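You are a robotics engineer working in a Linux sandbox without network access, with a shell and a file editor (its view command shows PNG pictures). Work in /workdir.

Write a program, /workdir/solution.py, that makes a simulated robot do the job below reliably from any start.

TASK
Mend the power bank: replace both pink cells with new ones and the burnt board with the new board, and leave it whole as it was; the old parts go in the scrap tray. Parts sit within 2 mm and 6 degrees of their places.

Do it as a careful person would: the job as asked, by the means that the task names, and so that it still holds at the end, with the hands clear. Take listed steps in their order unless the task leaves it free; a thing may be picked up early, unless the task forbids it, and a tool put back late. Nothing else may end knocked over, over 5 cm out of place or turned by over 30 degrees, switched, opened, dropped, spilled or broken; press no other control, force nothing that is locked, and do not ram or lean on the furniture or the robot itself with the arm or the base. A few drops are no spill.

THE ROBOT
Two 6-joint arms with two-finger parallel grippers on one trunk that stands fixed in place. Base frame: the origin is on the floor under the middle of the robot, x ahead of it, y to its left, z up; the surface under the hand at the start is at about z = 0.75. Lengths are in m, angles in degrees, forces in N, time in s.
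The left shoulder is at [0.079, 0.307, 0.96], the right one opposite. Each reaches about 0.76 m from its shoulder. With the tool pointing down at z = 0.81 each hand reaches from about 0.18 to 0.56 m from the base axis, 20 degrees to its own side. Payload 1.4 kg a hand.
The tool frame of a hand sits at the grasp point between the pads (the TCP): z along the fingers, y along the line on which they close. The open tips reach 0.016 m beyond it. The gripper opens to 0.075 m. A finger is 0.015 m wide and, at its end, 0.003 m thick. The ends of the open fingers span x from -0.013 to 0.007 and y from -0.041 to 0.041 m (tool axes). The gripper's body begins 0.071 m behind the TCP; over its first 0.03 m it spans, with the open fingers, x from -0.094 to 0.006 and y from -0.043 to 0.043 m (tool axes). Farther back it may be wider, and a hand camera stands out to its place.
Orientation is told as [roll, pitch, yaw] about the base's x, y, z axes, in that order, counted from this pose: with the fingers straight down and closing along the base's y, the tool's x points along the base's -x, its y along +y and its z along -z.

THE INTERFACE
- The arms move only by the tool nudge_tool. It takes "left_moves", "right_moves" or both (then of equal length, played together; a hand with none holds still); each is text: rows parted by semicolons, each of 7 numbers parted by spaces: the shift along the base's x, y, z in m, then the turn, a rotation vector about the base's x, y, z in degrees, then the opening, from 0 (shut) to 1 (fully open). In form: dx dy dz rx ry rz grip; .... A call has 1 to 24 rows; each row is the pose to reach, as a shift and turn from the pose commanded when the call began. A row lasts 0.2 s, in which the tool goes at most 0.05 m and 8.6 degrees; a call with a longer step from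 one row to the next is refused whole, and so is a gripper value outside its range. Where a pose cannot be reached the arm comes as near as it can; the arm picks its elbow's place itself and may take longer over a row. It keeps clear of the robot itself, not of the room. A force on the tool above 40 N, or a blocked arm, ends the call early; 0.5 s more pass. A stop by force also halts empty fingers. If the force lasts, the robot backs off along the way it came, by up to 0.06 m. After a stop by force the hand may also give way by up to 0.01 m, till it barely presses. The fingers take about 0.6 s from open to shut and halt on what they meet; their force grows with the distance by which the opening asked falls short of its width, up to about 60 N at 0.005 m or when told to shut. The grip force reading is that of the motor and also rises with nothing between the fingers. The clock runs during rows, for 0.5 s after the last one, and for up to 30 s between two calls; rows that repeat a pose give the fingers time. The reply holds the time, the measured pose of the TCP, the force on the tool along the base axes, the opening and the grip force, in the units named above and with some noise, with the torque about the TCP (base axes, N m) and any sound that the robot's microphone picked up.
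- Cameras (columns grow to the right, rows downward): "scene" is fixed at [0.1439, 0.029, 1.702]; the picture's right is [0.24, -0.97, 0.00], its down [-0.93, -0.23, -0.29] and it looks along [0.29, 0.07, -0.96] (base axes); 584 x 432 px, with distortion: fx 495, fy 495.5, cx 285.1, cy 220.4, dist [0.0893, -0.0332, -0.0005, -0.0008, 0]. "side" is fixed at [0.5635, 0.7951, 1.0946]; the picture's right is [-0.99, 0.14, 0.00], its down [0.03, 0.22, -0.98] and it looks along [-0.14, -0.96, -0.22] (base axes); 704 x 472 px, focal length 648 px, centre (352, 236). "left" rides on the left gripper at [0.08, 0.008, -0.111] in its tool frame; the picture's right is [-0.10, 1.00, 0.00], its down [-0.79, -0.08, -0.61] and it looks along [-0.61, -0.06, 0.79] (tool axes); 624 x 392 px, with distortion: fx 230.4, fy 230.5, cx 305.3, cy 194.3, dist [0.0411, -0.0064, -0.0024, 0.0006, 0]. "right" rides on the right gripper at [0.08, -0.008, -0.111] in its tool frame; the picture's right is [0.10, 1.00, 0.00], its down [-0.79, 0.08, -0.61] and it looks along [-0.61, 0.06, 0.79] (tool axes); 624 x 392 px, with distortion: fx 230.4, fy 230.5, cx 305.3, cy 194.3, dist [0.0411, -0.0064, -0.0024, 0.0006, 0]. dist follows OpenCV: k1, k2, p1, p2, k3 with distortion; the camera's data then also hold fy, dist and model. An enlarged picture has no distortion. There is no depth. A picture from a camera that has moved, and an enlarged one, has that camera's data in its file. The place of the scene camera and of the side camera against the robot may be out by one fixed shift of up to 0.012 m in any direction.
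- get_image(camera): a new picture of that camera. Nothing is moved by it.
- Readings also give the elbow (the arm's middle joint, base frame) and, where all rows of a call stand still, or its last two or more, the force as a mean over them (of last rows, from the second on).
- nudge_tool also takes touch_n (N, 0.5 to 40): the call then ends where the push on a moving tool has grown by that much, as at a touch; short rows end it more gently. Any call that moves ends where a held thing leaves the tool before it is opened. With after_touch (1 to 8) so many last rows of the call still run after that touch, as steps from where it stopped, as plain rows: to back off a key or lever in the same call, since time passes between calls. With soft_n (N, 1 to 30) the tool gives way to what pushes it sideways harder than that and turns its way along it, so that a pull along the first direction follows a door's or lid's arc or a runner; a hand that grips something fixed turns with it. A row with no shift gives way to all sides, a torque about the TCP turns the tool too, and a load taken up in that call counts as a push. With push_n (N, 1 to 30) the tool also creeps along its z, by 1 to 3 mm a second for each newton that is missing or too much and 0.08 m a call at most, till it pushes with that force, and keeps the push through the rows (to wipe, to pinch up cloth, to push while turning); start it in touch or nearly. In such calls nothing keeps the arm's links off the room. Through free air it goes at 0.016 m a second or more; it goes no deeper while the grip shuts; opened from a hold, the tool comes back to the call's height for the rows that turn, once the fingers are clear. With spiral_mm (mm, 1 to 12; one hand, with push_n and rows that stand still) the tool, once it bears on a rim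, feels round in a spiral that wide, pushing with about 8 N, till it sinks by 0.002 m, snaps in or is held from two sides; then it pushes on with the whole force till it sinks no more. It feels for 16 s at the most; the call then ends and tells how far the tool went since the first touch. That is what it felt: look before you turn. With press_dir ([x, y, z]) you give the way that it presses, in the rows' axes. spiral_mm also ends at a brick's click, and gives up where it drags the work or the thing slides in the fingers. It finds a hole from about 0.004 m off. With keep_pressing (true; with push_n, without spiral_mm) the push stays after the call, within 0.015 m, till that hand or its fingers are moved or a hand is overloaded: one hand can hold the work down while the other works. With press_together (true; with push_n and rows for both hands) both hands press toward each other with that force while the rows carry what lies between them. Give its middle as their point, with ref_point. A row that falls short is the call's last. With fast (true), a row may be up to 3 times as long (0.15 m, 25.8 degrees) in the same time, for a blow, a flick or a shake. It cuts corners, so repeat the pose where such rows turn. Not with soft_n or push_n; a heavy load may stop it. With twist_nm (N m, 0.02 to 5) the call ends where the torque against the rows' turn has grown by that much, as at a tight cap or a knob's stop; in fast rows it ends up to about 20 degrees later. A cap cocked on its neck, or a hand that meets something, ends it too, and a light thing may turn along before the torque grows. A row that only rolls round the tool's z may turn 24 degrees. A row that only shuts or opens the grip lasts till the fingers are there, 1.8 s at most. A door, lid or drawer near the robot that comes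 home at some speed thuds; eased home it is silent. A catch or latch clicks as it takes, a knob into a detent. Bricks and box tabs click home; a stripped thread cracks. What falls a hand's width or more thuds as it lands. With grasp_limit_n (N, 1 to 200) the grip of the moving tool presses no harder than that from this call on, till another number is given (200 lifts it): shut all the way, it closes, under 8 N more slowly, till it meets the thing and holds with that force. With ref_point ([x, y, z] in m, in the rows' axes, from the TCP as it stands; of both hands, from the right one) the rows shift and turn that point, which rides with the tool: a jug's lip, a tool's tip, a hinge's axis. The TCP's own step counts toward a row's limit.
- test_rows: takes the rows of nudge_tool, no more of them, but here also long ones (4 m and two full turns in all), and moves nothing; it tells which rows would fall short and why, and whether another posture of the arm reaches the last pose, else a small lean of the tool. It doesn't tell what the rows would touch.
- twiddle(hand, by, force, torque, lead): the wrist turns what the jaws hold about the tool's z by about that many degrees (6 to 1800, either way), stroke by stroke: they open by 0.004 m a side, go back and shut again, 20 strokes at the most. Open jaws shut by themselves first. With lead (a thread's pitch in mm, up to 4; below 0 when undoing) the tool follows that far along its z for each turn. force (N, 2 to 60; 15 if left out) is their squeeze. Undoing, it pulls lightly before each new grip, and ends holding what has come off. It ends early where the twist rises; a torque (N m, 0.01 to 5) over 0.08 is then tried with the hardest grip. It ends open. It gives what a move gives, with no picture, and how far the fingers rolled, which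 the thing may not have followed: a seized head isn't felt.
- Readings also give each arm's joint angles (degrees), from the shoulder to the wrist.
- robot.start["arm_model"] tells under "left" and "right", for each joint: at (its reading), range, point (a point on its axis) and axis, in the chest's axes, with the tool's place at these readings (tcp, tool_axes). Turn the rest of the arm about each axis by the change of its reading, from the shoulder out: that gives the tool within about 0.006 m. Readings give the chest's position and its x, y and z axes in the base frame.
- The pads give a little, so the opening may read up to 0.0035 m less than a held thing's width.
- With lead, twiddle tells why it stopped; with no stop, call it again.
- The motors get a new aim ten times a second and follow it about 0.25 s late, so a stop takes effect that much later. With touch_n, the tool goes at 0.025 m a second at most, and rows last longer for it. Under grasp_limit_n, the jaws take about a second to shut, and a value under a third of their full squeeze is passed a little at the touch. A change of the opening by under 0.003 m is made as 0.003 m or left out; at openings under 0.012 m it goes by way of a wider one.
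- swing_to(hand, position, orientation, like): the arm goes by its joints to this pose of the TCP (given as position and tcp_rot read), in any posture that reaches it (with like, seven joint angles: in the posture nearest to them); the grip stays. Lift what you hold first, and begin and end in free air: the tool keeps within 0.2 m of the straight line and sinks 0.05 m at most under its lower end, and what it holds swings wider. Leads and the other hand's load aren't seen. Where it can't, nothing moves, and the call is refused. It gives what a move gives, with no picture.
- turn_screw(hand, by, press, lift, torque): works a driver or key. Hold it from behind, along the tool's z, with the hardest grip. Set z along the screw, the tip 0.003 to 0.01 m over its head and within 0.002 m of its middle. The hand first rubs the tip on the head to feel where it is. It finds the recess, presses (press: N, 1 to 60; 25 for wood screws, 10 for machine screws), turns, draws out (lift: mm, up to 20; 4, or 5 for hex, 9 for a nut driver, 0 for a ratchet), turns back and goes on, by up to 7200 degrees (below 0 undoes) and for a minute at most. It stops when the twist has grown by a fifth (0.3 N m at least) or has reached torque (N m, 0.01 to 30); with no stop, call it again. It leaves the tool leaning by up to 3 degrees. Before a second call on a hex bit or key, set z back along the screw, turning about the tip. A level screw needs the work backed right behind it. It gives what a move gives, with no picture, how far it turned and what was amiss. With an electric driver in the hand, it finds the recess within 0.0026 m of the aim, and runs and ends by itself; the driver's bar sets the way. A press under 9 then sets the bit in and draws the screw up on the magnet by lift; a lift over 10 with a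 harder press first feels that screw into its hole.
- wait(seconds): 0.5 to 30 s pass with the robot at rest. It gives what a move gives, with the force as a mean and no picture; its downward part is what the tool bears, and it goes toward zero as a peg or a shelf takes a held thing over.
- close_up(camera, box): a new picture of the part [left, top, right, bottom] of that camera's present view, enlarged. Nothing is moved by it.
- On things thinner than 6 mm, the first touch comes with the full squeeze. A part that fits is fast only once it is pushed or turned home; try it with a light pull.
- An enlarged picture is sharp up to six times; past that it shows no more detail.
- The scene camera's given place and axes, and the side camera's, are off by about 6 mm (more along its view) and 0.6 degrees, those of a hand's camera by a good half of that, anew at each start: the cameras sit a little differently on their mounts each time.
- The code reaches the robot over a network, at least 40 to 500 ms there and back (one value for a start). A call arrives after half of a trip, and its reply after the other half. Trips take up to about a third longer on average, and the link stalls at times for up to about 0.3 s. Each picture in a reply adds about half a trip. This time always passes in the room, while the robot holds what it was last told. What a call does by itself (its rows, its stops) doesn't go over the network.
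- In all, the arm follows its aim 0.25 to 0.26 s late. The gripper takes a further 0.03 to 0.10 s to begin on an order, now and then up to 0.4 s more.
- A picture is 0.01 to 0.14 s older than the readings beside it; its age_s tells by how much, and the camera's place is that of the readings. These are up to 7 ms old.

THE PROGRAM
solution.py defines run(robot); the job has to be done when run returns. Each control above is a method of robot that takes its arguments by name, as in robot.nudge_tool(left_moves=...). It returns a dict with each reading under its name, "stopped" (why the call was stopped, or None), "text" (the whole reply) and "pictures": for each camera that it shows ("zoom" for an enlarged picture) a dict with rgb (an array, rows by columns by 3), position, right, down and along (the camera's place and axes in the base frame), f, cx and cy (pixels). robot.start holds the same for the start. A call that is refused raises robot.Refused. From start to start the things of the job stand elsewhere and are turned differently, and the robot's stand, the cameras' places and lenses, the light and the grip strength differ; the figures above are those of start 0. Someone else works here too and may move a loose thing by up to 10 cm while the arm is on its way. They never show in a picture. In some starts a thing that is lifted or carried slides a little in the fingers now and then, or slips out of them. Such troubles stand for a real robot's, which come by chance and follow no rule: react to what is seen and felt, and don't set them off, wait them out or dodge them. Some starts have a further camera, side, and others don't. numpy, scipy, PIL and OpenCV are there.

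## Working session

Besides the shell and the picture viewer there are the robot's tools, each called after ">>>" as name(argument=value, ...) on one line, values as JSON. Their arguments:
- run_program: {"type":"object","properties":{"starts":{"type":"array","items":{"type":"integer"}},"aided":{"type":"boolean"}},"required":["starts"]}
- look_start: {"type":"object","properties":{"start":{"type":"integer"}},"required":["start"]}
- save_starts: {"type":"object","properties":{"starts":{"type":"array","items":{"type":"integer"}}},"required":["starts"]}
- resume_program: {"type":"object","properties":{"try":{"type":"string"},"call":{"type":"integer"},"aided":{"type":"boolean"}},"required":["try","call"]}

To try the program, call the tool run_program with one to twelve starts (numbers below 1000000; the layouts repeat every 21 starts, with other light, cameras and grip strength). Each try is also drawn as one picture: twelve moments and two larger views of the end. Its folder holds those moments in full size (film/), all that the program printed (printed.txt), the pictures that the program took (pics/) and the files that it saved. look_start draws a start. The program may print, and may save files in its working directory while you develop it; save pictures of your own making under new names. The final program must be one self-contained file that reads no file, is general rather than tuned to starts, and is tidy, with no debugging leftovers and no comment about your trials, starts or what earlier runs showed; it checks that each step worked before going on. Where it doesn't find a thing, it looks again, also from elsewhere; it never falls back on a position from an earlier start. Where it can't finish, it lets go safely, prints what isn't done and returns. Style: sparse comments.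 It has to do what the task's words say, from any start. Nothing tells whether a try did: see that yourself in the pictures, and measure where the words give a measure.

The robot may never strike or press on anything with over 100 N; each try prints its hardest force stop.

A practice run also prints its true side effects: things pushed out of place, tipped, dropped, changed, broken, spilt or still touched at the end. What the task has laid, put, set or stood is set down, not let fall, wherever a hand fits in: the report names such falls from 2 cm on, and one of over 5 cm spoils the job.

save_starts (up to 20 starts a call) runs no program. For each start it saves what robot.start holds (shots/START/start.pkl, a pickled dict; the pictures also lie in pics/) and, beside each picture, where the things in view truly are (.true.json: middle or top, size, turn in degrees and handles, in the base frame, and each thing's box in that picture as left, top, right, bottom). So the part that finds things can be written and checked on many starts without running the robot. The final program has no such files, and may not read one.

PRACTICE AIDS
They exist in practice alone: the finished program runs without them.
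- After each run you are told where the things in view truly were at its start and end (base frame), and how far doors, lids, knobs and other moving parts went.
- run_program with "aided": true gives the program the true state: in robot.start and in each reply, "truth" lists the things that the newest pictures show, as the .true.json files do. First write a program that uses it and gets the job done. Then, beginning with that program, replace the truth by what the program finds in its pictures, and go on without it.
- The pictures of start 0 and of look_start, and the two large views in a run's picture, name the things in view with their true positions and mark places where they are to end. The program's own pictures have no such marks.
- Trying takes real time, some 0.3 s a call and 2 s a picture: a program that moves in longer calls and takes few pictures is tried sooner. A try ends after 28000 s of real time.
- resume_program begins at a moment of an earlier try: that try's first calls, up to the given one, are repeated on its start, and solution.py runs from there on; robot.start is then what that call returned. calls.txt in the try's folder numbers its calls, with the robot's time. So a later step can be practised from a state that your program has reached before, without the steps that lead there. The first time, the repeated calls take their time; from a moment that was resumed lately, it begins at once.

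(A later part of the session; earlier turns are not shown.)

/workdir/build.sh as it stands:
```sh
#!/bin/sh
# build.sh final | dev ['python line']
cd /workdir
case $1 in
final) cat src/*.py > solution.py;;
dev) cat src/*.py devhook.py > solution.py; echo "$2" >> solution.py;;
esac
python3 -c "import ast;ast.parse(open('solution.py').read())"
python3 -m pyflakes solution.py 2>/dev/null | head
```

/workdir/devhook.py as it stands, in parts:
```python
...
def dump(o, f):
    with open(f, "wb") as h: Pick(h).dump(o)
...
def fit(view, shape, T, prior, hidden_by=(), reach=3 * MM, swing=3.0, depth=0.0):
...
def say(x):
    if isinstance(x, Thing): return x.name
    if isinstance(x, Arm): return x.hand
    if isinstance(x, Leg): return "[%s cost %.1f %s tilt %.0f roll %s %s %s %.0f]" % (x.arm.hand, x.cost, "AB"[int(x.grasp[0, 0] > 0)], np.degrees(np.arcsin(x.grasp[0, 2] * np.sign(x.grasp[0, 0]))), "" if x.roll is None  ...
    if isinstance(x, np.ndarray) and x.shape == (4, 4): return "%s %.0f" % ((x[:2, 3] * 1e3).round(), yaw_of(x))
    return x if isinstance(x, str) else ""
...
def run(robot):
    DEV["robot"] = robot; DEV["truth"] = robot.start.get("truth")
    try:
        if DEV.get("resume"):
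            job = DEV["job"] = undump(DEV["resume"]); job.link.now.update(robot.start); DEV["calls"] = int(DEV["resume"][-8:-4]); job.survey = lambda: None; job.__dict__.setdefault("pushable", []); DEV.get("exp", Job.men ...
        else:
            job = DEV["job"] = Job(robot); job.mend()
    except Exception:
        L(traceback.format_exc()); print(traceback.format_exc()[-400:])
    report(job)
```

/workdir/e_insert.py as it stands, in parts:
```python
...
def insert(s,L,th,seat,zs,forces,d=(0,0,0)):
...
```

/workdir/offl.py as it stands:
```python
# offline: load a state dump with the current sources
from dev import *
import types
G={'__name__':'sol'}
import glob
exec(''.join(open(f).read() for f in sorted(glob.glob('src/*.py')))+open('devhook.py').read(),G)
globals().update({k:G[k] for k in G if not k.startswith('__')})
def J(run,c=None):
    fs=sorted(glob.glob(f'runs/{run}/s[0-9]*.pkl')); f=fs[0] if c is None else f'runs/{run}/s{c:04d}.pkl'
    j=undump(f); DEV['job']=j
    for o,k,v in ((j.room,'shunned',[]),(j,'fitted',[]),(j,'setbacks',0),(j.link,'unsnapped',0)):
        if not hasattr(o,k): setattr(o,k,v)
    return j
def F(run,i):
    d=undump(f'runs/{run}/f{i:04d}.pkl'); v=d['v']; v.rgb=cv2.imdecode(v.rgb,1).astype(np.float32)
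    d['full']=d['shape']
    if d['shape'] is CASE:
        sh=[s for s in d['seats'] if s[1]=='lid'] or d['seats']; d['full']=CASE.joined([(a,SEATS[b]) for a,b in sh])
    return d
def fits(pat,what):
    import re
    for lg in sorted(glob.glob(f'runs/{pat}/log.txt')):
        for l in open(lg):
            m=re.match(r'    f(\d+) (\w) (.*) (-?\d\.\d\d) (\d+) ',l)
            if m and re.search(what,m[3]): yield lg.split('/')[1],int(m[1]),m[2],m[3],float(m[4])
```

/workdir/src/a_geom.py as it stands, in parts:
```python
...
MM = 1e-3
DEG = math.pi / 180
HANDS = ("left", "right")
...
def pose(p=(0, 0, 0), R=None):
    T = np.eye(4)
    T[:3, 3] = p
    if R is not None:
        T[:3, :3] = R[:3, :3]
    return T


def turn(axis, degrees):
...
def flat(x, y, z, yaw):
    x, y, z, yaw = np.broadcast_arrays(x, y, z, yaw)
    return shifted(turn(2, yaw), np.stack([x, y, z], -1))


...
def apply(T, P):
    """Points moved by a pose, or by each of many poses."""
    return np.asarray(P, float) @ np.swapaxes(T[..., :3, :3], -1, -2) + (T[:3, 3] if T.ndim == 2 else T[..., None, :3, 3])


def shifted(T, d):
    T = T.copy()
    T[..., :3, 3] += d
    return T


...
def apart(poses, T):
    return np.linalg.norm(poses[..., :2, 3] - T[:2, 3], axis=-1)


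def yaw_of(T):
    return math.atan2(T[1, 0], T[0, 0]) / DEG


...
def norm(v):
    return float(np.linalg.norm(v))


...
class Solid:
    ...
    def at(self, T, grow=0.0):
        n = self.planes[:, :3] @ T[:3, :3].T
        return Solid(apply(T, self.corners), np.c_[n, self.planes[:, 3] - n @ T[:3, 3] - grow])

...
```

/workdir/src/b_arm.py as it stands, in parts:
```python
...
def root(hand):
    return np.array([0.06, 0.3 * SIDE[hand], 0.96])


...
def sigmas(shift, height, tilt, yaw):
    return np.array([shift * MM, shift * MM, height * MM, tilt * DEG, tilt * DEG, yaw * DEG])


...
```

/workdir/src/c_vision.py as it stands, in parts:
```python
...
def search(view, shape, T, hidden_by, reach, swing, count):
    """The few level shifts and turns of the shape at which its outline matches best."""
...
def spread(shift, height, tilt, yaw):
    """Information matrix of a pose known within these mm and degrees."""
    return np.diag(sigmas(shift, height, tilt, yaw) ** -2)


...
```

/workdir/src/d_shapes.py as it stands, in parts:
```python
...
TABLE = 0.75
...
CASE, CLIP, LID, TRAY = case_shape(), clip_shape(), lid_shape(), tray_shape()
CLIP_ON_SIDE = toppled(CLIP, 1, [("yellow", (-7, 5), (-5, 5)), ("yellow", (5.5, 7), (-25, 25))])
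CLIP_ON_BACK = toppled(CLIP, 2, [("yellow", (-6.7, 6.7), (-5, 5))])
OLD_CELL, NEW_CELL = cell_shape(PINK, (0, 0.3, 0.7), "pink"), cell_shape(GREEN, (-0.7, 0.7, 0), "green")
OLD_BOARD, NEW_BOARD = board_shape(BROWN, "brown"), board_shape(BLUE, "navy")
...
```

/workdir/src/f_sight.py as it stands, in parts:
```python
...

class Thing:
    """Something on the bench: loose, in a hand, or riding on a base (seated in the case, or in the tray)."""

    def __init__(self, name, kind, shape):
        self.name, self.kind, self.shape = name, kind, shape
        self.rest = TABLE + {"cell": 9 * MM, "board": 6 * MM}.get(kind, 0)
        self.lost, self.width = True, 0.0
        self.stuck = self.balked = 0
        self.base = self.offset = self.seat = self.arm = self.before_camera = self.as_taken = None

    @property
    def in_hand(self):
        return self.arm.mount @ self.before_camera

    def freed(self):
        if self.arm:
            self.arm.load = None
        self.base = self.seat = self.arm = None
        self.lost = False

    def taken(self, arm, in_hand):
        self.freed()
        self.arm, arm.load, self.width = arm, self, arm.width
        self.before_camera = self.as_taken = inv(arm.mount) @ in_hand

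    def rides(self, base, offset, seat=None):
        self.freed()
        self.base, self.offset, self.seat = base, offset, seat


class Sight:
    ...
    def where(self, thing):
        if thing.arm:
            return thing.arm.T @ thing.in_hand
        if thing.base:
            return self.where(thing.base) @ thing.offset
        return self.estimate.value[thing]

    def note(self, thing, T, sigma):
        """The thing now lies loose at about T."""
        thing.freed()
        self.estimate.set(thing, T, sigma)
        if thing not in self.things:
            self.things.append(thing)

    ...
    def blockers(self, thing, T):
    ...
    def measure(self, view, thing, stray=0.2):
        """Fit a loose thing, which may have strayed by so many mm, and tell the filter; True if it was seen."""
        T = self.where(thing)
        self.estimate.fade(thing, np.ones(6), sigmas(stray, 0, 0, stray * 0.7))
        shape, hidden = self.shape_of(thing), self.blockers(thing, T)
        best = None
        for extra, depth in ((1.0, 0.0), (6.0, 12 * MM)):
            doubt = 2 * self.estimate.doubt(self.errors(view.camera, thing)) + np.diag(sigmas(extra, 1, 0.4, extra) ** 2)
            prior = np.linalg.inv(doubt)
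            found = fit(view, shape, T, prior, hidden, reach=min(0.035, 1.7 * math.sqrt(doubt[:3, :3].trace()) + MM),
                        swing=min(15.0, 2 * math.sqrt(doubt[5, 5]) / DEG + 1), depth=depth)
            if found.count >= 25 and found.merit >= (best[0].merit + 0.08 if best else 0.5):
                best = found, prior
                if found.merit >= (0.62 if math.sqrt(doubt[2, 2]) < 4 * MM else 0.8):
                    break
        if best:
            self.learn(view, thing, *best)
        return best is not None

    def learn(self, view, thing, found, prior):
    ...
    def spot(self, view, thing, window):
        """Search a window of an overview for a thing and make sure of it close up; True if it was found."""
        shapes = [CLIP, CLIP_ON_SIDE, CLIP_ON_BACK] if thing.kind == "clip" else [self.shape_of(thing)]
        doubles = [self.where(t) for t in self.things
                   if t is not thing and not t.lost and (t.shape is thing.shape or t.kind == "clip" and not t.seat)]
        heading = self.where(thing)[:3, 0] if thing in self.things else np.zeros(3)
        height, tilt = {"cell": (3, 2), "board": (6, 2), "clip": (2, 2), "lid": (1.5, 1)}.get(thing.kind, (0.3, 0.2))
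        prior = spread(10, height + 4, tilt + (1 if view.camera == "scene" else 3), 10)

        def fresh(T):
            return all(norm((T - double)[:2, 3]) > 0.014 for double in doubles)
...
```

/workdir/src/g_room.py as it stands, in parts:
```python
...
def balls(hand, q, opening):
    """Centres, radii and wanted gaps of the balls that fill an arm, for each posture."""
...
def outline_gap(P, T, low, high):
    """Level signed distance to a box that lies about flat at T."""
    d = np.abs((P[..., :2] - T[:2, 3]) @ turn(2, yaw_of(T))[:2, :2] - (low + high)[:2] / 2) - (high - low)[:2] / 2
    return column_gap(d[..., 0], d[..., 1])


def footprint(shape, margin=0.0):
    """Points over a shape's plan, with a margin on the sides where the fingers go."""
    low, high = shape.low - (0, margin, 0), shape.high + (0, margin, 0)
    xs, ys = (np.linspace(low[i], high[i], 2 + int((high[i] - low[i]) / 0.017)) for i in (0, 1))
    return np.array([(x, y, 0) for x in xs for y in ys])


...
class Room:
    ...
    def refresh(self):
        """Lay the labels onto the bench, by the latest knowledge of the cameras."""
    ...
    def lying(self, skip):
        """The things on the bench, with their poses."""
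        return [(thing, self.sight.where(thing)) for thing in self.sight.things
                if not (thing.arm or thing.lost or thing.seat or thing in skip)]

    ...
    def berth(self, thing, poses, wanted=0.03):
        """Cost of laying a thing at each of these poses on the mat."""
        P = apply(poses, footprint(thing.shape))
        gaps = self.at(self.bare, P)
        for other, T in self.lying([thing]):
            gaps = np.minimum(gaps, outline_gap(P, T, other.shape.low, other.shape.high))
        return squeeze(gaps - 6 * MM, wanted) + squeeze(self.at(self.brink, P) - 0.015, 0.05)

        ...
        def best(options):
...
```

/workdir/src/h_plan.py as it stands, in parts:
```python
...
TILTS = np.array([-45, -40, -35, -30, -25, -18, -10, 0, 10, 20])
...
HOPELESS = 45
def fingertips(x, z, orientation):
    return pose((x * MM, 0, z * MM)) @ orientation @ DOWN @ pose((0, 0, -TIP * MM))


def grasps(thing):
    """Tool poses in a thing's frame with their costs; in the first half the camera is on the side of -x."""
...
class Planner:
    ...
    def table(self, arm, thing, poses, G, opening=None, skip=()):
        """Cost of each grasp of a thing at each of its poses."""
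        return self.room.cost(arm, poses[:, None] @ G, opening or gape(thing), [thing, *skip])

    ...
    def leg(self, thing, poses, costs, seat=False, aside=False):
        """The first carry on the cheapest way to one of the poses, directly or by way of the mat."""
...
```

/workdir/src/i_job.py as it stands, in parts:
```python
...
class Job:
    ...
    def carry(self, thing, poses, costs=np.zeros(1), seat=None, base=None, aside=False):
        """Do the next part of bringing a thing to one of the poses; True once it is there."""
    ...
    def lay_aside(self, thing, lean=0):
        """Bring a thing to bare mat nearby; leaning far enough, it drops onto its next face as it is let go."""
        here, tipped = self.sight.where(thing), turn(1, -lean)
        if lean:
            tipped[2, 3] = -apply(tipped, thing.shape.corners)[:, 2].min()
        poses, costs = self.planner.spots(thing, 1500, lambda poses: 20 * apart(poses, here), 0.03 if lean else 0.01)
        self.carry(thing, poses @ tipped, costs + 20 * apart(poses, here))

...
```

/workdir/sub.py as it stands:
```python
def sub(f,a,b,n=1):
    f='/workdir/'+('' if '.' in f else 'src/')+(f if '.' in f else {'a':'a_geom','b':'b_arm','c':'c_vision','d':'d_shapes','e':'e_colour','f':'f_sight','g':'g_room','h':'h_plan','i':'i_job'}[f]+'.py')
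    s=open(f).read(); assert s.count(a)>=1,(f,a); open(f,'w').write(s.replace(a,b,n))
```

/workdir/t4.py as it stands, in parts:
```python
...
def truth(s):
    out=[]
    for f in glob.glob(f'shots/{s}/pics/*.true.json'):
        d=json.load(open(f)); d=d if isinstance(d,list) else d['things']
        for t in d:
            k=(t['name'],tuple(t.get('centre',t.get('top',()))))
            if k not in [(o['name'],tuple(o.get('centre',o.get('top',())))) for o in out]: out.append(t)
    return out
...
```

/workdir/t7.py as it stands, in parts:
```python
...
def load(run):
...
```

View /workdir/v/a.png

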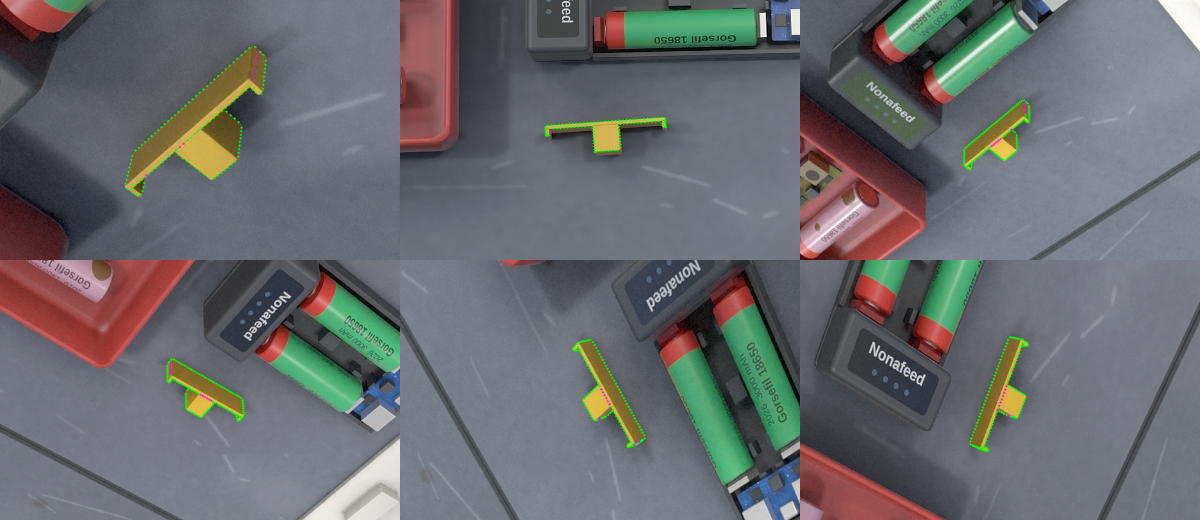

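```bash
cd /workdir; python3 - <<'E'
from sub import sub
sub('d','''OLD_CELL, NEW_CELL =''','''CLIPS = CLIP, CLIP_ON_SIDE, CLIP_ON_BACK
OLD_CELL, NEW_CELL =''')
sub('f','''shapes = [CLIP, CLIP_ON_SIDE, CLIP_ON_BACK] if''','''shapes = CLIPS if''')
sub('f','''        if best:
            self.learn(view, thing, *best)
        return best is not None
''','''        if best is None or shape in CLIPS and lies_otherwise(view, shape, best[0], hidden):
            return False
        self.learn(view, thing, *best)
        return True
''')
sub('f','''class Thing:''','''def lies_otherwise(view, shape, found, hidden):
    """Whether a picture that matches the clip only fairly shows it lying on another of its faces."""
    return found.merit < 0.8 and any(fit(view, other, T, spread(10, 6, 5, 10), hidden, 9 * MM, 10).merit > found.merit + 0.1
                                     for other in CLIPS if other is not shape for T in (found.T, found.T @ turn(2, 180)))


class Thing:''')
sub('devhook.py','''job.__dict__.setdefault("pushable", []);''','''job.__dict__.setdefault("pushable", []); job.watched = None;''')
E
cat > t15.py <<'E'
from offl import *
j=J('047_start77',434); th=j.old['board']
for i in (125,155):
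    d=F('047_start77',i); h=d['h']+j.sight.blockers(th,d['T0'])[10:]
    print(G['_fit'](d['v'],OLD_BOARD,d['T0'],d['prior'],h,d['reach'],d['swing']).merit)
j=J('047_start78',493); th=j.clip; d=F('047_start78',168)
r=G['_fit'](d['v'],CLIP_ON_SIDE,d['T0']@turn(2,180),d['prior'],d['h'],9*MM,10)
th.shape=CLIP_ON_SIDE
for yaw in (0,90,180,270):
    j.sight.note(th,flat(*r.T[:2,3],TABLE,yaw_of(r.T)+yaw),sigmas(1,1,1,1)); j.room.refresh()
    j.carry=lambda th,P,c: print(say(j.sight.where(th)),say(j.planner.leg(th,P,c)))
    t=time.time(); j.lay_aside(th,65); print(time.time()-t)
E
python3 t15.py; ./build.sh dev 'DEV["keep"]=1; DEV["resume"]="/workdir/runs/047_start78/s0493.pkl"'
```

```text
0.6186179149137445
0.4775412519273683
[426.  -2.] -177 [left cost 1.2 B tilt -25 roll 0/0 last [440. -20.] -105]
1.1825029850006104
[426.  -2.] -87 [right cost 7.1 B tilt -25 roll 0/0 last [460. -20.] 120]
1.2623419761657715
[426.  -2.] 3 [left cost 10.3 A tilt -18 roll 0/0 mat [440.  -0.] -135]
2.4576518535614014
[426.  -2.] 93 [left cost 9.9 B tilt -25 roll 0/0 last [440. -20.] -105]
1.198965072631836
```

>>> resume_program(try="047_start78", call=493, aided=true)

```text
start 78: the program ran to its end; ended at 897 s after 151 calls; force stops 0; side effects: none; picture: runs/048_start78/film.png
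truly, at the start (base frame, m): power bank case middle [0.342, 0.027, 0.763], turned -131.0 degrees; new board middle [0.427, 0.14, 0.766], turned -89.0 degrees; new green cell middle [0.505, -0.012, 0.759], turned -37.0 degrees; new green cell middle [0.282, 0.271, 0.759], turned -120.0 degrees; white power bank lid middle [0.351, 0.037, 0.768], turned -131.0 degrees; burnt board middle [0.376, 0.065, 0.763], turned -131.0 degrees; scrap tray top [0.355, -0.115, 0.754], turned -90.0 degrees; red scrap tray middle [0.355, -0.115, 0.765], turned -90.0 degrees; white spares tray middle [0.414, 0.18, 0.756], turned -89.0 degrees; warmer switch middle [0.537, 0.164, 0.783], slid to -0.0 (shut 0.0, open 0.016); large water bottle middle [0.588, -0.271, 0.907], turned -50.0 degrees; blue bottle cap middle [0.588, -0.271, 1.061], turned -50.0 degrees; screen warmer middle [0.62, 0.23, 0.785], turned -90.0 degrees; blue opening pick middle [0.539, 0.385, 0.75], turned -81.0 degrees; blue opening pick middle [0.579, 0.386, 0.75], turned -100.0 degrees
truly, at the end (base frame, m): power bank case middle [0.343, 0.029, 0.763], turned -129.0 degrees; new board middle [0.375, 0.068, 0.763], turned -130.0 degrees; new green cell middle [0.355, 0.019, 0.763], turned -129.0 degrees; new green cell middle [0.33, 0.039, 0.763], turned -129.0 degrees; yellow cell clip middle [0.343, 0.029, 0.767], turned -129.0 degrees; white power bank lid middle [0.351, 0.04, 0.768], turned -130.0 degrees; pink cell middle [0.341, -0.124, 0.763], turned -90.0 degrees; pink cell middle [0.396, -0.125, 0.763], turned -89.0 degrees; burnt board middle [0.368, -0.12, 0.758], turned 1.0 degrees; scrap tray top [0.364, -0.12, 0.754], turned -90.0 degrees; blue bottle cap middle [0.588, -0.271, 1.061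], turned -50.0 degrees; large water bottle middle [0.588, -0.271, 0.907], turned -50.0 degrees; clear beaker middle [0.545, 0.505, 0.853], turned -90.0 degrees; white spares tray middle [0.414, 0.18, 0.756], turned -89.0 degrees; red scrap tray middle [0.364, -0.12, 0.765], turned -90.0 degrees
truly, parts that move: warmer switch slides from 0 (shut) to 16 (open) mm: -0 at the start, -0 to -0 on the way, -0 at the end
The power bank is mended.
troubles 0 calls 644 pics 40 real 439 cpu 26
```

```bash
cd /workdir; grep -v "^    wait" runs/048_start78/log.txt | head -62 | cut -c1-140
```

```text
FIND c493 cell clip
    f1 l trial:cell clip 0.43 56 [ 3.2 -0.4 0.7 1.4 1.2 3.3]
    f2 l trial:cell clip 0.43 56 [ 3.2 -0.4 0.7 1.4 1.2 3.3]
    f3 l trial:cell clip 0.43 56 [ 3.2 -0.4 0.7 1.4 1.2 3.3]
    f4 l trial:cell clip 0.40 54 [-7.8 1.6 -2.8 2.5 1.3 3.7]
    f5 l trial:cell clip 0.85 125 [ 3.4 -0.8 0.4 0.2 0.5 2.7]
    f6 l trial:cell clip 0.85 125 [ 3.4 -0.8 0.4 0.2 0.5 2.7]
    f7 l trial:cell clip 0.51 65 [ 3.1 -0.4 0.6 0.3 1.2 2.8]
    f8 l trial:cell clip 0.51 65 [ 3.1 -0.4 0.6 0.3 1.2 2.8]
    f9 l trial:cell clip 0.51 65 [ 3.1 -0.4 0.6 0.3 1.2 2.8]
LAY_ASIDE c495 cell clip 
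PICK_UP c495 cell clip [left cost 1.2 B tilt -25 roll 0/0 last [440. -20.] -105]
  way left cost 0.0 top 83
    f10 l m:cell clip 0.86 114 [-0.5 -0.3 1.5 -0.3 0. 0.2]
    f11 l m:cell clip 0.85 111 [-1. -0.7 -0.2 -0.4 0.1 -0.5]
    f12 l m:cell clip 0.85 106 [-0.3 -0.4 -0.2 -0.2 0.2 -0.3]
    f13 l m:cell clip 0.77 95 [ 0.2 0.6 0. -0.2 0.2 -0.1]
    f14 l lies_otherwise: 0.30 47 [-2.1 0.6 1. 2.3 4.7 4.2]
    f15 l lies_otherwise: 0.30 47 [-2.1 0.6 1. 2.3 4.7 4.2]
    f16 l lies_otherwise: 0.62 80 [ 0.3 0.1 2.3 0.5 -28.6 -0.8]
    f17 l lies_otherwise: 0.62 80 [ 0.3 0.1 2.3 0.5 -28.6 -0.8]
  down [-0.9 -0.3 0.1 -0.1 0. 0.1] q [ 43. 46. 89. 28. 106. 46.] F [ 0.2 0. -0.6]
  grip 0 -> 50.2
    f18 l held:cell clip 0.82 82 [ 0.4 -0.3 0.3 -0.2 0. -0.3]
LAY_ASIDE c511 cell clip 
SET_DOWN c511 cell clip [440. -20.] -105 
  way left cost 0.0 top 55
  down [-0.5 -0.5 -1.3 0.2 0.4 0. ] q [ 23. 59. 81. 34. 49. 102.] F [ 0.5 -0.9 -0.6]
  press 4 z 5.1 -> z 3.9 over 22
  grip 60 -> 60.1
FIND c523 cell clip
    f19 l trial:cell clip 0.90 107 [-3. 0.2 2.5 0. 6.6 4.6]
    f20 l trial:cell clip 0.90 107 [-3. 0.2 2.5 0. 6.6 4.6]
    f21 l trial:cell clip 0.90 107 [-3. 0.2 2.5 0. 6.6 4.6]
    f22 l trial:cell clip 0.50 79 [-2.7 -0.5 1.5 -2.1 5.3 4.8]
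    f23 l trial:cell clip 0.46 63 [-2.7 -0.3 -0.1 -1.2 7.4 4.3]
    f24 l trial:cell clip 0.46 63 [-2.7 -0.3 -0.1 -1.2 7.4 4.3]
    f25 l trial:cell clip 0.73 103 [-1.9 0.2 12.3 0.6 7.8 4.5]
    f26 l trial:cell clip 0.73 103 [-1.9 0.2 12.3 0.6 7.8 4.5]
    f27 l trial:cell clip 0.73 103 [-1.9 0.2 12.3 0.6 7.8 4.5]
PICK_UP c527 cell clip [left cost 0.0 A tilt -18 roll 0/0 last [357.  32.] -90]
  way left cost 0.0 top 84
    f28 l m:cell clip 0.85 104 [-0.1 -3.3 1.2 -0.4 -0.6 -0.7]
    f29 l m:cell clip 0.84 106 [-0.1 -0.7 -0.3 -0.1 -0.2 -0.1]
    f30 l m:cell clip 0.81 104 [-0.1 -0. -0.4 -0.1 -0.7 0.6]
    f31 l m:cell clip 0.83 106 [-0.2 -0.3 -0.2 -0. -0.3 0.3]
  down [-0.2 -1.1 0.2 -0.2 0.2 -0.1] q [ 37. 57. 66. 51. 71. -65.] F [ 0.1 -0.1 -0.2]
  grip 0 -> 50.2
    f32 l held:cell clip 0.82 90 [-0.2 0.7 0.1 -0.2 0.3 0.5]
PUT_IN c546 cell clip clip
  way left cost 0.0 top 77
    f33 l held:cell clip 0.82 87 [-0.9 0.8 0.3 -0.3 0.3 0.5]
    f34 l m:power bank 0.84 499 [-0.4 -2.2 1.2 0.3 0.2 -0.2]
    f35 l held:cell clip 0.83 90 [-0.7 0.9 0.3 0.1 0.9 -0.3]
    f36 l m:power bank 0.83 457 [-0.4 0.2 0.1 0.3 0.3 -0. ]
    f37 l held:cell clip 0.82 86 [-1.1 0.9 0.7 -0.2 0.6 -0.2]
    f38 l m:power bank 0.80 415 [ 0.2 0.1 1.3 -0.9 -0.1 0.1]
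    f39 l held:cell clip 0.84 95 [-0.8 0.8 0.2 0.1 1. -0.4]
    f40 l m:power bank 0.82 479 [-0.1 0.1 -0.1 0.2 0.2 -0.1]
  down [ 0.3 0.2 0.5 0.1 -0. -0. ] q [ 41. 35. 104. 29. 76. -46.] F [ 0.2 -0.3 -1.7]
  press 6 [ 0.3 0.2 0.5 0.1 -0. -0. ] -> [-0.9 0.9 0.2 0.2 0.1 0.1] over 20
  press 12 [-0.9 0.9 0.2 0.2 0.1 0.1] -> [-1. 0.3 -0.6 0.1 0.2 0.1] over 40
```

```bash
cd /workdir; nproc; cat > t16.py <<'E'
from offl import *
import re, sys
from multiprocessing import Pool
class Done(Exception): pass
def one(a):
    run,c,name,seed=a
    rng=np.random.default_rng(seed)
    j=J(run,c); j.watched=None; j.room.refresh(); got={}
    def stop(th,leg=None,*a):
        got['th'],got['leg']=th,leg; raise Done
    j.pick_up=j.pull_out=stop
    try: G['_step'](j)
    except Done: pass
    except Trouble: return []
    th=got['th']; th=j.case if th.seat else th
    if th.kind=='board' and j.sight.where(th)[2,3]>TABLE+0.003: return []
    T0=j.sight.where(th); out=[]; station=j.station
    for k in range(N):
        for _ in range(50):
            r,a=rng.uniform(.04,.1),rng.uniform(0,2*np.pi); T=shifted(T0,(r*np.cos(a),r*np.sin(a),0))
            P=apply(T,footprint(th.shape)); gaps=j.room.at(j.room.bare,P)
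            for o,To in j.room.lying([th]): gaps=np.minimum(gaps,outline_gap(P,To,o.shape.low,o.shape.high))
            if gaps.min()>GAP: break
        else: continue
        j.sight.estimate.value[th]=T; j.station=None if c<40 else station
        try: G['_step'](j); res='?'
        except Done: res=float(got['leg'].cost)
        except Trouble as e: res=999.
        out.append((run,c,th.kind,res,say(T),round(gaps.min()*1e3),T))
    return out
N=int(sys.argv[1]); GAP=0.004; kinds=sys.argv[2].split(',')
jobs=[]
for lg in sorted(glob.glob('runs/04[67]_start*/log.txt')+glob.glob('runs/'+(sys.argv[3] if len(sys.argv)>3 else 'xx')+'_start*/log.txt')):
    run=lg.split('/')[1]
    if len(sys.argv)>3 and not run.startswith(sys.argv[3]): continue
    for k,m in enumerate(re.finditer(r'^(PICK_UP|PULL_OUT) c(\d+) (\w+ ?\w*)',open(lg).read(),re.M)):
        if (m[1]=='PICK_UP' and 'power' not in m[3] and any(x in m[3] for x in kinds) or k==0 and 'case' in kinds) and os.path.exists(f'runs/{run}/s{int(m[2]):04d}.pkl'): jobs.append((run,int(m[2]),m[3],len(jobs)))
with Pool(4) as p: R=sum(p.map(one,jobs,1),[])
import pickle; pickle.dump(R,open('mc.pkl','wb'))
for kind in sorted({r[2] for r in R}):
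    c=np.array([r[3] for r in R if r[2]==kind]); print(kind,len(c),'>20: %.2f >45: %.2f fail: %.2f'%((c>20).mean(),(c>45).mean(),(c>900).mean()))
for r in R:
    if r[3]>45: print(*r[:3],round(r[3]),*r[4:6])
E
export OMP_NUM_THREADS=1 OPENBLAS_NUM_THREADS=1; time python3 t16.py 5 lid,clip,cell,board,case | cut -c1-100 | head -70
```

```text
2
Still running in the background as job /tmp/bash_jobs.1000/2c7b9b2549e7 (pid 11480).
```

```bash
cat /tmp/bash_jobs.1000/2c7b9b2549e7/stdout /tmp/bash_jobs.1000/2c7b9b2549e7/stderr
```

```text
2
board 44 >20: 0.00 >45: 0.00 fail: 0.00
case 120 >20: 0.12 >45: 0.05 fail: 0.03
cell 173 >20: 0.08 >45: 0.07 fail: 0.05
clip 65 >20: 0.00 >45: 0.00 fail: 0.00
lid 60 >20: 0.02 >45: 0.00 fail: 0.00
046_start59 338 cell 999 [725.  25.] -69 15
046_start59 338 cell 74 [695. -12.] -69 39
046_start59 361 cell 999 [750.  74.] -69 16
046_start59 361 cell 999 [757.  21.] -69 35
046_start59 380 cell 999 [746.  25.] -68 25
046_start59 380 cell 999 [726. -47.] -68 46
046_start59 380 cell 999 [752.  54.] -68 14
047_start101 247 cell 52 [704. -59.] -68 18
047_start101 247 cell 999 [734.  14.] -68 34
047_start101 247 cell 999 [757. -17.] -68 70
047_start63 29 case 62 [ 398. -241.] -107 15
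047_start69 28 case 87 [ 503. -199.] -100 12
047_start76 28 case 999 [ 497. -237.] -154 12
047_start76 28 case 999 [ 501. -196.] -154 42
047_start76 28 case 999 [ 498. -215.] -154 26
047_start80 226 cell 999 [755.  78.] -68 5
047_start80 226 cell 77 [697. -30.] -68 29
047_start89 30 case 45 [ 425. -218.] 178 18

real	13m28.026s
user	26m21.808s
sys	0m10.446s
```

```bash
cd /workdir; cat > t17.py <<'E'
from offl import *
import pickle
R=pickle.load(open('mc.pkl','rb'))
for r in R:
    if r[2]=='case' and r[3]>30:
        j=J(r[0],r[1]); j.sight.estimate.value[j.case]=r[6]; j.room.refresh(); p=j.planner
        Gr,lk=grasps(j.case); out=[]
        for dx in (0,-47,-90):
            out.append([round(float((p.table(arm,j.case,r[6][None],shifted(Gr,(dx*MM,0,0)))[0]+(lk if dx==0 else np.tile(((TILTS+18)/14)**2,2))).min())) for arm in j.arms])
        print(r[0],r[4],round(r[3]),'bottle',(j.room.bottle[:2]*1e3).round(),out)
E
python3 t17.py
```

```text
Traceback (most recent call last):
  File "/workdir/t17.py", line 10, in <module>
    print(r[0],r[4],round(r[3]),'bottle',(j.room.bottle[:2]*1e3).round(),out)
                                          ~~~~~~~~~~~~~^^^^
TypeError: 'NoneType' object is not subscriptable
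```

```bash
cd /workdir; sed -i 's/(j.room.bottle\[:2\]\*1e3).round()/j.room.bottle is not None and (j.room.bottle[:2]*1e3).round()/' t17.py; python3 t17.py
```

```text
047_start101 [586.  65.] -47 35 bottle False [[105, 158], [1, 158], [1, 158]]
047_start101 [588.  75.] -47 38 bottle False [[116, 158], [1, 158], [1, 158]]
047_start101 [578.  64.] -47 34 bottle False [[98, 158], [1, 158], [2, 158]]
047_start63 [ 398. -241.] -107 62 bottle [ 356. -392.] [[158, 62], [158, 19], [79, 4]]
047_start69 [ 503. -199.] -100 87 bottle [ 428. -320.] [[158, 162], [158, 27], [158, 6]]
047_start69 [ 476. -156.] -100 40 bottle [ 428. -320.] [[158, 40], [158, 13], [8, 2]]
047_start76 [ 497. -237.] -154 999 bottle [ 352. -324.] [[158, 236], [158, 39], [158, 6]]
047_start76 [ 501. -196.] -154 999 bottle [ 352. -324.] [[158, 130], [158, 4], [158, 0]]
047_start76 [ 498. -215.] -154 999 bottle [ 352. -324.] [[158, 190], [158, 8], [158, 1]]
047_start80 [585.  56.] -47 34 bottle False [[99, 158], [1, 158], [2, 158]]
047_start82 [ 460. -224.] -103 41 bottle [ 528. -372.] [[158, 41], [158, 1], [158, 0]]
047_start84 [ 416. -223.] -107 31 bottle [ 368. -388.] [[158, 31], [158, 12], [110, 2]]
047_start89 [ 425. -218.] 178 45 bottle [ 360. -328.] [[103, 45], [158, 4], [158, 2]]
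```

```bash
cd /workdir; ls *.md *.txt notes* 2>/dev/null; grep -l '"case": (' snap/*/h_plan.py snap/*.py 2>/dev/null | head -20; grep -h '"case": (' snap/*/h_plan.py runs/0[012]*_start*/solution.py 2>/dev/null | cut -c1-60 | uniq -c; cat build.sh
```

```text
log.txt
snap/032/h_plan.py
snap/034/h_plan.py
snap/036/h_plan.py
snap/042/h_plan.py
snap/046/h_plan.py
snap/047/h_plan.py
snap/final_045.py
      3 GRIPS = {"case": (8, 0, 2.5, 73, 57), "lid": (0, 0, 6, 75, 5
      3 GRIPS = {"case": (47, -1, 3, 73, 57), "lid": (4, 0, 6, 75, 5
#!/bin/sh
# build.sh final | dev ['python line']
cd /workdir
case $1 in
final) cat src/*.py > solution.py;;
dev) cat src/*.py devhook.py > solution.py; echo "$2" >> solution.py;;
esac
python3 -c "import ast;ast.parse(open('solution.py').read())"
python3 -m pyflakes solution.py 2>/dev/null | head
```

```bash
cd /workdir; for d in runs/0[012]*_start*; do grep -q '"case": (8' $d/solution.py 2>/dev/null && echo $d && grep -A14 "PICK_UP.*power bank" $d/log.txt | grep -v "^    f" | cut -c1-120 | head -16; done | head -60
```

```text
(no output)
```

```bash
cd /workdir; cat > t18.py <<'E'
from offl import *
import re,sys
sw=np.array([.617,.142,.783])
for run in ('047_start80','047_start101','046_start59'):
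    cur=''; print(run)
    for l in open(f'runs/{run}/log.txt'):
        if l[:3].isupper() and l[0]!=' ': cur=l.strip()
        m=re.search(r'way (\w+)',l)
        if m: hand=m[1]
        m=re.search(r'down .* q \[(.*?)\]',l)
        if m:
            q=np.array(m[1].split(),float); op=73 if 'power' in cur else 50
            P,r,_=balls(hand,q,op); d=np.linalg.norm(P-sw,axis=1)-r
            if d.min()<0.03: print('  ',cur[:90],hand,'gap %.0f'%(d.min()*1e3),'ball',d.argmin())
E
python3 t18.py; python3 - <<'E'
import os; os.chdir('/workdir')
import sys; sys.path.insert(0,'.')
from t4 import *
print([t for t in truth(17) if 'warmer' in t['name']])
im=cv2.imread('shots/17/pics/000_scene.png'); cv2.imwrite('v/a.png',cv2.resize(im[200:432,150:500],None,fx=2.5,fy=2.5))
E
```

```text
047_start80
   PICK_UP c28 power bank [left cost 6.3 A tilt -30 roll 0/0 last [385. 130.] 40] left gap 12 ball 5
   SET_DOWN c619 power bank [560. 114.] -47 left gap 9 ball 5
047_start101
   PICK_UP c28 power bank [left cost 3.4 A tilt -25 roll 0/0 last [370. 145.] 40] left gap 19 ball 5
   SET_DOWN c628 power bank [559. 117.] -47 left gap 9 ball 5
046_start59
   PICK_UP c42 power bank [left cost 12.6 A tilt -30 roll 0/0 last [400. 130.] 40] left gap 12 ball 5
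   SET_DOWN c678 power bank [570. 103.] -47 left gap 21 ball 7
[]
```

View /workdir/v/a.png

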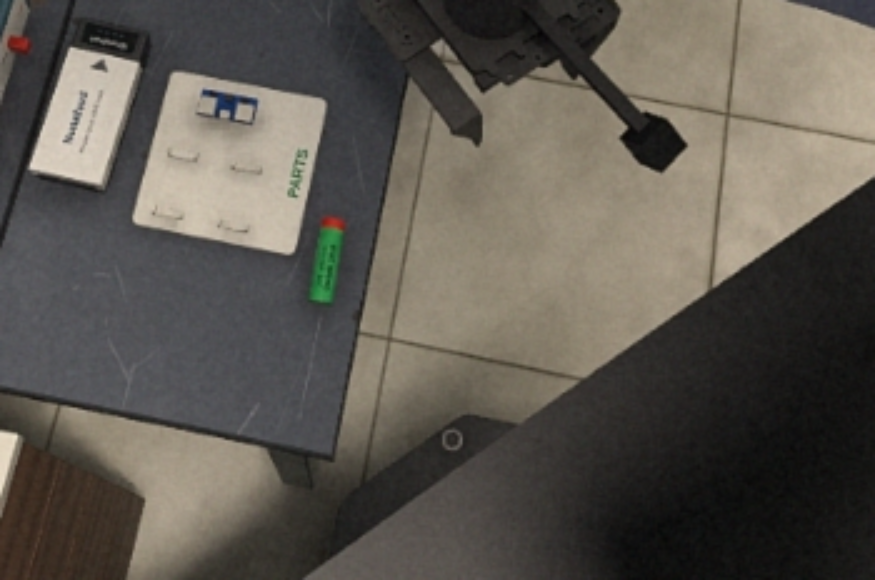

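```bash
cd /workdir; python3 - <<'E'
from sub import sub
sub('h','''    cost = ((tilt + 18) / 14) ** 2
    if thing.kind == "case":
        # Only its dark end is gripped: the fingers' slanting edges keep off the lid.
        x = x + 24 * np.tan(np.maximum(0, np.where(side > 0, -tilt, 42 + tilt)) * DEG)
        cost += ((x - 50) / 7) ** 2 + 2 * HOPELESS * (x > 62)
''','''    cost, turns = ((tilt + 18) / 14) ** 2, turn(2, 90 - 90 * side) @ turn(1, tilt)
    if thing.kind == "case":
        # It is gripped by its dark end, with the fingers' slanting edges off the lid; by the lid only as a last resort.
        x = x + 24 * np.tan(np.maximum(0, np.where(side > 0, -tilt, 42 + tilt)) * DEG)
        cost = np.r_[cost + ((x - 50) / 7) ** 2 + 2 * HOPELESS * (x > 62), cost + 56, cost + 60]
        x, z, turns = np.r_[x, 0 * x, 0 * x - 40], np.tile(z, 3), np.tile(turns, (3, 1, 1))
''')
sub('h','''    turns = turn(2, 90 - 90 * side) @ turn(1, tilt)
    return np.array([fingertips(*way)''','''    return np.array([fingertips(*way)''')
sub('h','''    """Tool poses in a thing's frame with their costs; in the first half the camera is on the side of -x."""''','''    """Tool poses in a thing's frame, with the camera on either side, and their costs."""''')
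sub('h','''        cost = self.room.berth(thing, poses, wanted)
''','''        outlying = np.min([apart(poses, pose(root(hand))) for hand in HANDS], axis=0) - 0.43
        cost = self.room.berth(thing, poses, wanted) + 40 * np.maximum(0, outlying) * (thing is not self.case)
''')
sub('i','''            if self.carry(self.case, self.home[None]):
                self.home = None
''','''            poses = np.array([shifted(self.home, (x, y, 0)) for x, y in itertools.product((0, -0.01, 0.01), repeat=2)])
            if self.carry(self.case, poses, self.room.berth(self.case, poses) + 50 * apart(poses, self.home)):
                self.home = None
''')
E
cat > t19.py <<'E'
from offl import *
import pickle
class Done(Exception): pass
def nxt(j):
    def stop(th,leg=None,*a): print('   ',th.name,say(leg), round(float(leg.grasp[0,3]*1e3)) if isinstance(leg,Leg) else ''); raise Done
    j.pick_up=j.pull_out=j.set_down=stop; t=time.time()
    try: G['_step'](j)
    except Done: pass
    except Trouble as e: print('   ',e)
    print('    t %.1f'%(time.time()-t))
R=pickle.load(open('mc.pkl','rb'))
for r in R:
    if r[2]=='case' and r[3]>40:
        j=J(r[0],r[1]); j.sight.estimate.value[j.case]=r[6]; print(r[0],r[4],round(r[3])); nxt(j)
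for run,c in (('047_start80',28),('047_start80',619),('047_start89',103),('047_start101',28),('047_start76',28)):
    j=J(run,c); print(run,c,j.home is not None and say(j.home)); nxt(j)
E
python3 t19.py
```

```text
047_start63 [ 398. -241.] -107 62
    power bank [right cost 61.9 A tilt -25 roll 0/0 last [ 325. -185.] -40] 50
    t 8.9
047_start69 [ 503. -199.] -100 87
    power bank [right cost 65.5 B tilt 0 roll 0/0 last [ 310. -110.] -80] -40
    t 9.9
047_start76 [ 497. -237.] -154 999
    power bank [right cost 62.5 B tilt -10 roll 0/0 last [445.  10.] 130] -37
    t 6.6
047_start76 [ 501. -196.] -154 999
    power bank [right cost 57.9 B tilt 0 roll 0/0 last [505. -95.] 110] 0
    t 6.3
047_start76 [ 498. -215.] -154 999
    power bank [right cost 59.7 B tilt 0 roll 0/0 last [445.  10.] 130] 0
    t 6.4
047_start82 [ 460. -224.] -103 41
    power bank [right cost 40.6 B tilt -18 roll 0/0 last [430. -80.] -80] 64
    t 9.4
047_start89 [ 425. -218.] 178 45
    power bank [right cost 45.5 B tilt -25 roll 0/0 last [ 400. -110.] 120] 62
    t 7.8
047_start80 28 False
    power bank [left cost 6.3 A tilt -30 roll 0/0 last [385. 130.] 40] 52
    t 5.1
047_start80 619 [560. 114.] -47
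    power bank [550. 104.] -47 
    t 1.0
047_start89 103 [ 443. -127.] 178
    lid [ 320. -160.] -60 
    t 1.4
047_start101 28 False
    power bank [left cost 3.4 A tilt -25 roll 0/0 last [370. 145.] 40] 50
    t 6.4
047_start76 28 False
    power bank [right cost 1.7 B tilt -25 roll 0/0 last [475.  -5.] -70] 62
    t 5.1
```

```bash
cd /workdir; grep -v "^    wait" runs/047_start84/log.txt | awk '/^SET_DOWN/{p=1} p' | head -16 | cut -c1-130; ls runs/047_start84 | grep ^s0 | head -5 | tr '\n' ' '; ./build.sh dev 'DEV["keep"]=1; DEV["resume"]="/workdir/runs/047_start76/s0028.pkl"
_g=grasps
def grasps(t):
    G,c=_g(t)
    if t.kind=="case": c=np.r_[c[:20]+100,c[20:40]-56,c[40:]]
    return G,c
DEV["until"]=lambda j: not j.clip.seat'
```

```text
s0026.pkl s0051.pkl s0067.pkl s0080.pkl s0093.pkl 
```

>>> resume_program(try="047_start76", call=28, aided=true)

```text
start 76: the program ran to its end; ended at 296 s after 165 calls; force stops 0; side effects: none; picture: runs/049_start76/film.png
truly, at the start (base frame, m): power bank case middle [0.503, -0.114, 0.763], turned -154.0 degrees; new board middle [0.487, 0.141, 0.766], turned -142.0 degrees; new green cell middle [0.556, 0.063, 0.759], turned 62.0 degrees; new green cell middle [0.582, 0.296, 0.759], turned -47.0 degrees; white power bank lid middle [0.516, -0.108, 0.768], turned -154.0 degrees; burnt board middle [0.549, -0.092, 0.763], turned -154.0 degrees; scrap tray top [0.354, -0.037, 0.754], turned 50.0 degrees; blue bottle cap middle [0.366, -0.325, 1.061], turned -95.0 degrees; large water bottle middle [0.366, -0.325, 0.907], turned -95.0 degrees; red scrap tray middle [0.354, -0.037, 0.765], turned 50.0 degrees; clear swing hood middle [0.473, -0.505, 0.943], turned to -0.0 degrees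 (shut 0.0, open 72.0); blue swing-hood box middle [0.482, -0.512, 0.912], turned -135.0 degrees; tall black gift box lid middle [0.563, -0.472, 0.946], turned -135.0 degrees; tall black gift box middle [0.563, -0.472, 0.92], turned -135.0 degrees; pink lip care carton middle [0.532, -0.551, 0.932], turned -115.0 degrees; steel wristwatch middle [0.35, -0.615, 0.899], turned -107.0 degrees
truly, at the end (base frame, m): power bank case middle [0.492, -0.057, 0.763], turned 111.0 degrees; new board middle [0.487, 0.141, 0.766], turned -142.0 degrees; new green cell middle [0.556, 0.063, 0.759], turned 62.0 degrees; new green cell middle [0.582, 0.296, 0.759], turned -47.0 degrees; yellow cell clip middle [0.45, -0.097, 0.757], turned 17.0 degrees; white power bank lid middle [0.448, -0.175, 0.759], turned -28.0 degrees; pink cell middle [0.477, -0.063, 0.763], turned 111.0 degrees; pink cell middle [0.508, -0.051, 0.763], turned 111.0 degrees; burnt board middle [0.51, -0.105, 0.763], turned 111.0 degrees; scrap tray top [0.354, -0.037, 0.754], turned 50.0 degrees; blue bottle cap middle [0.366, -0.325, 1.061], turned -95.0 degrees; large water bottle middle [0.366, -0.325, 0.907], turned -95.0 degrees; clear swing hood middle [0.473, -0.505, 0.943], turned to -0.0 degrees (shut 0.0, open 72.0); white lotion bottle cap middle [0.482, -0.609, 1.048], turned -108.0 degrees; blue swing-hood box middle [0.482, -0.512, 0.912], turned -135.0 degrees; steel wristwatch middle [0.35, -0.615, 0.899], turned -107.0 degrees
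truly, parts that move: clear swing hood turns from 0 (shut) to 72 (open) degrees: -0 at the start, -0 to -0 on the way, -0 at the end; warmer switch slides from 0 (shut) to 16 (open) mm: -0 at the start, -0 to -0 on the way, -0 at the end
Not done: the pink cell is not in the scrap tray; the pink cell is not in the scrap tray; the burnt board is not in the scrap tray; the new cell is not in its place; the new cell is not in its place; the new board is not in its place; the cell clip is not in its place; the lid is not in its place; the power bank is not back where it lay.
troubles 0 calls 193 pics 37 real 176 cpu 26
```

```bash
cd /workdir; ./lg 049_start76 1 50
```

```text
PICK_UP c28 power bank [right cost 0.0 B tilt -18 roll 0/0 last [505. -65.] 110]
  way right cost 0.0 top 373
  down [-1.3 -0.9 -1. 0.1 0.2 -0.1] q [22. 52. 79. 34. 89. -3.] F [-0.2 0.1 1.1]
    fine [-0.3 0.8 -0.8] F 1.3
  grip 0 -> 57.5
SET_DOWN c51 power bank [505. -65.] 110 
  way right cost 0.0 top 67
  >> c57 nudge_tool  heard: pop
  down [-0.7 0.3 1.3 0.3 0.1 0.4] q [ 31. 65. 51. 68. 108. 100.] F [ 0.2 -0. 0.7]
  press 4 [ 0. 0. -9.8 0. 0. 0. ] -> [ 0.3 -0.6 -0. -0. 0.1 -0. ] over 16
  >> c63 nudge_tool  heard: snap
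  grip 68 -> 67.5
PULL_OUT c67 lid [right cost 6.1 A tilt -35 roll 0/0 mat [ 460. -200.] -30]
HOLD_CASE c67 left [55.  0.] 90 
  way right cost 0.0 top 397
  way left cost 0.0 top 368
  down [-0.6 -1.8 -1.3 -0.5 -0.2 0.1] q [26. 49. 89. 14. 67. 53.] F [ 0.2 -0.3 -0.8]
  press 18  -> [-2.9 2.3 -5.7 0.8 0.6 -0.1] over 109
  way right cost 0.0 top 395
  down [-0.2 0.5 0.7 -0.1 0. 0.1] q [ 20. 62. 56. 64. 55. -91.] F [ 0.1 0.4 -0.5]
  grip 0 -> 57.0
  >> c109 nudge_tool  heard: pop
  way left cost 0.0 top 375
SET_DOWN c116 lid [ 460. -180.] -30 
  way right cost 0.0 top 111
  down [ 0.6 1.1 0.1 0.3 -0.4 -0. ] q [ 25. 34. 114. 11. 117. 48.] F [ 0.9 -0.3 -1.7]
  press 4 z 0.1 -> z -0.5 over 18
  grip 67 -> 67.0
PULL_OUT c132 cell clip [right cost 6.6 A tilt -30 roll 0/0 mat [400.  60.] 45]
HOLD_CASE c132 left [57.  0.] 90 
  way right cost 0.0 top 379
  way left cost 0.0 top 370
  down [ 1.3 -1.9 -1.3 -0.3 -0.2 -0.2] q [24. 48. 98. -3. 60. 54.] F [ 0.6 -0.9 -0.9]
  press 18  -> [-2.7 1.8 -6.3 0.6 0.6 0. ] over 113
  way right cost 0.0 top 392
  down [-0.2 0.2 -0.4 -0.2 -0.1 0.1] q [ 23. 61. 57. 62. 60. -87.] F [-0.1 -0.2 0.9]
  grip 0 -> 50.2
  >> c168 nudge_tool  heard: pop
  way left cost 0.0 top 376
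LAY_ASIDE c176 cell clip
SET_DOWN c176 cell clip [ 460. -100.] 15 
  way right cost 0.0 top 84
  down [ 3. 0.1 0.6 -0.1 -0.8 -0. ] q [ 29. 36. 111. 6. 96. 11.] F [ 0.8 0.6 -3.2]
  press 4 z 0.7 -> z 0.4 over 21
  grip 60 -> 60.2
  way right cost 0.0 top 374
AT lid  [ 460. -181. 750.] -29 err [12.1 -5.5] -1
AT cell clip  [ 462. -100. 750.] 15 err [12.1 -3.5] -2
AT pink cell left cell [487. -65. 763.] 110 err [10.5 -2.1] -1
AT pink cell right cell [518. -54. 763.] 110 err [40.5 8.9] -1
```

```bash
cd /workdir; ./build.sh dev 'DEV["keep"]=1'; mkdir -p snap/050; cp src/* snap/050/; rm -rf runs/0[0-3]*/f[0-9]*.pkl runs/04[0-5]*/f[0-9]*.pkl; df -h . | tail -1
```

```text
/dev/vda        252G   26G   56G  32% /
```

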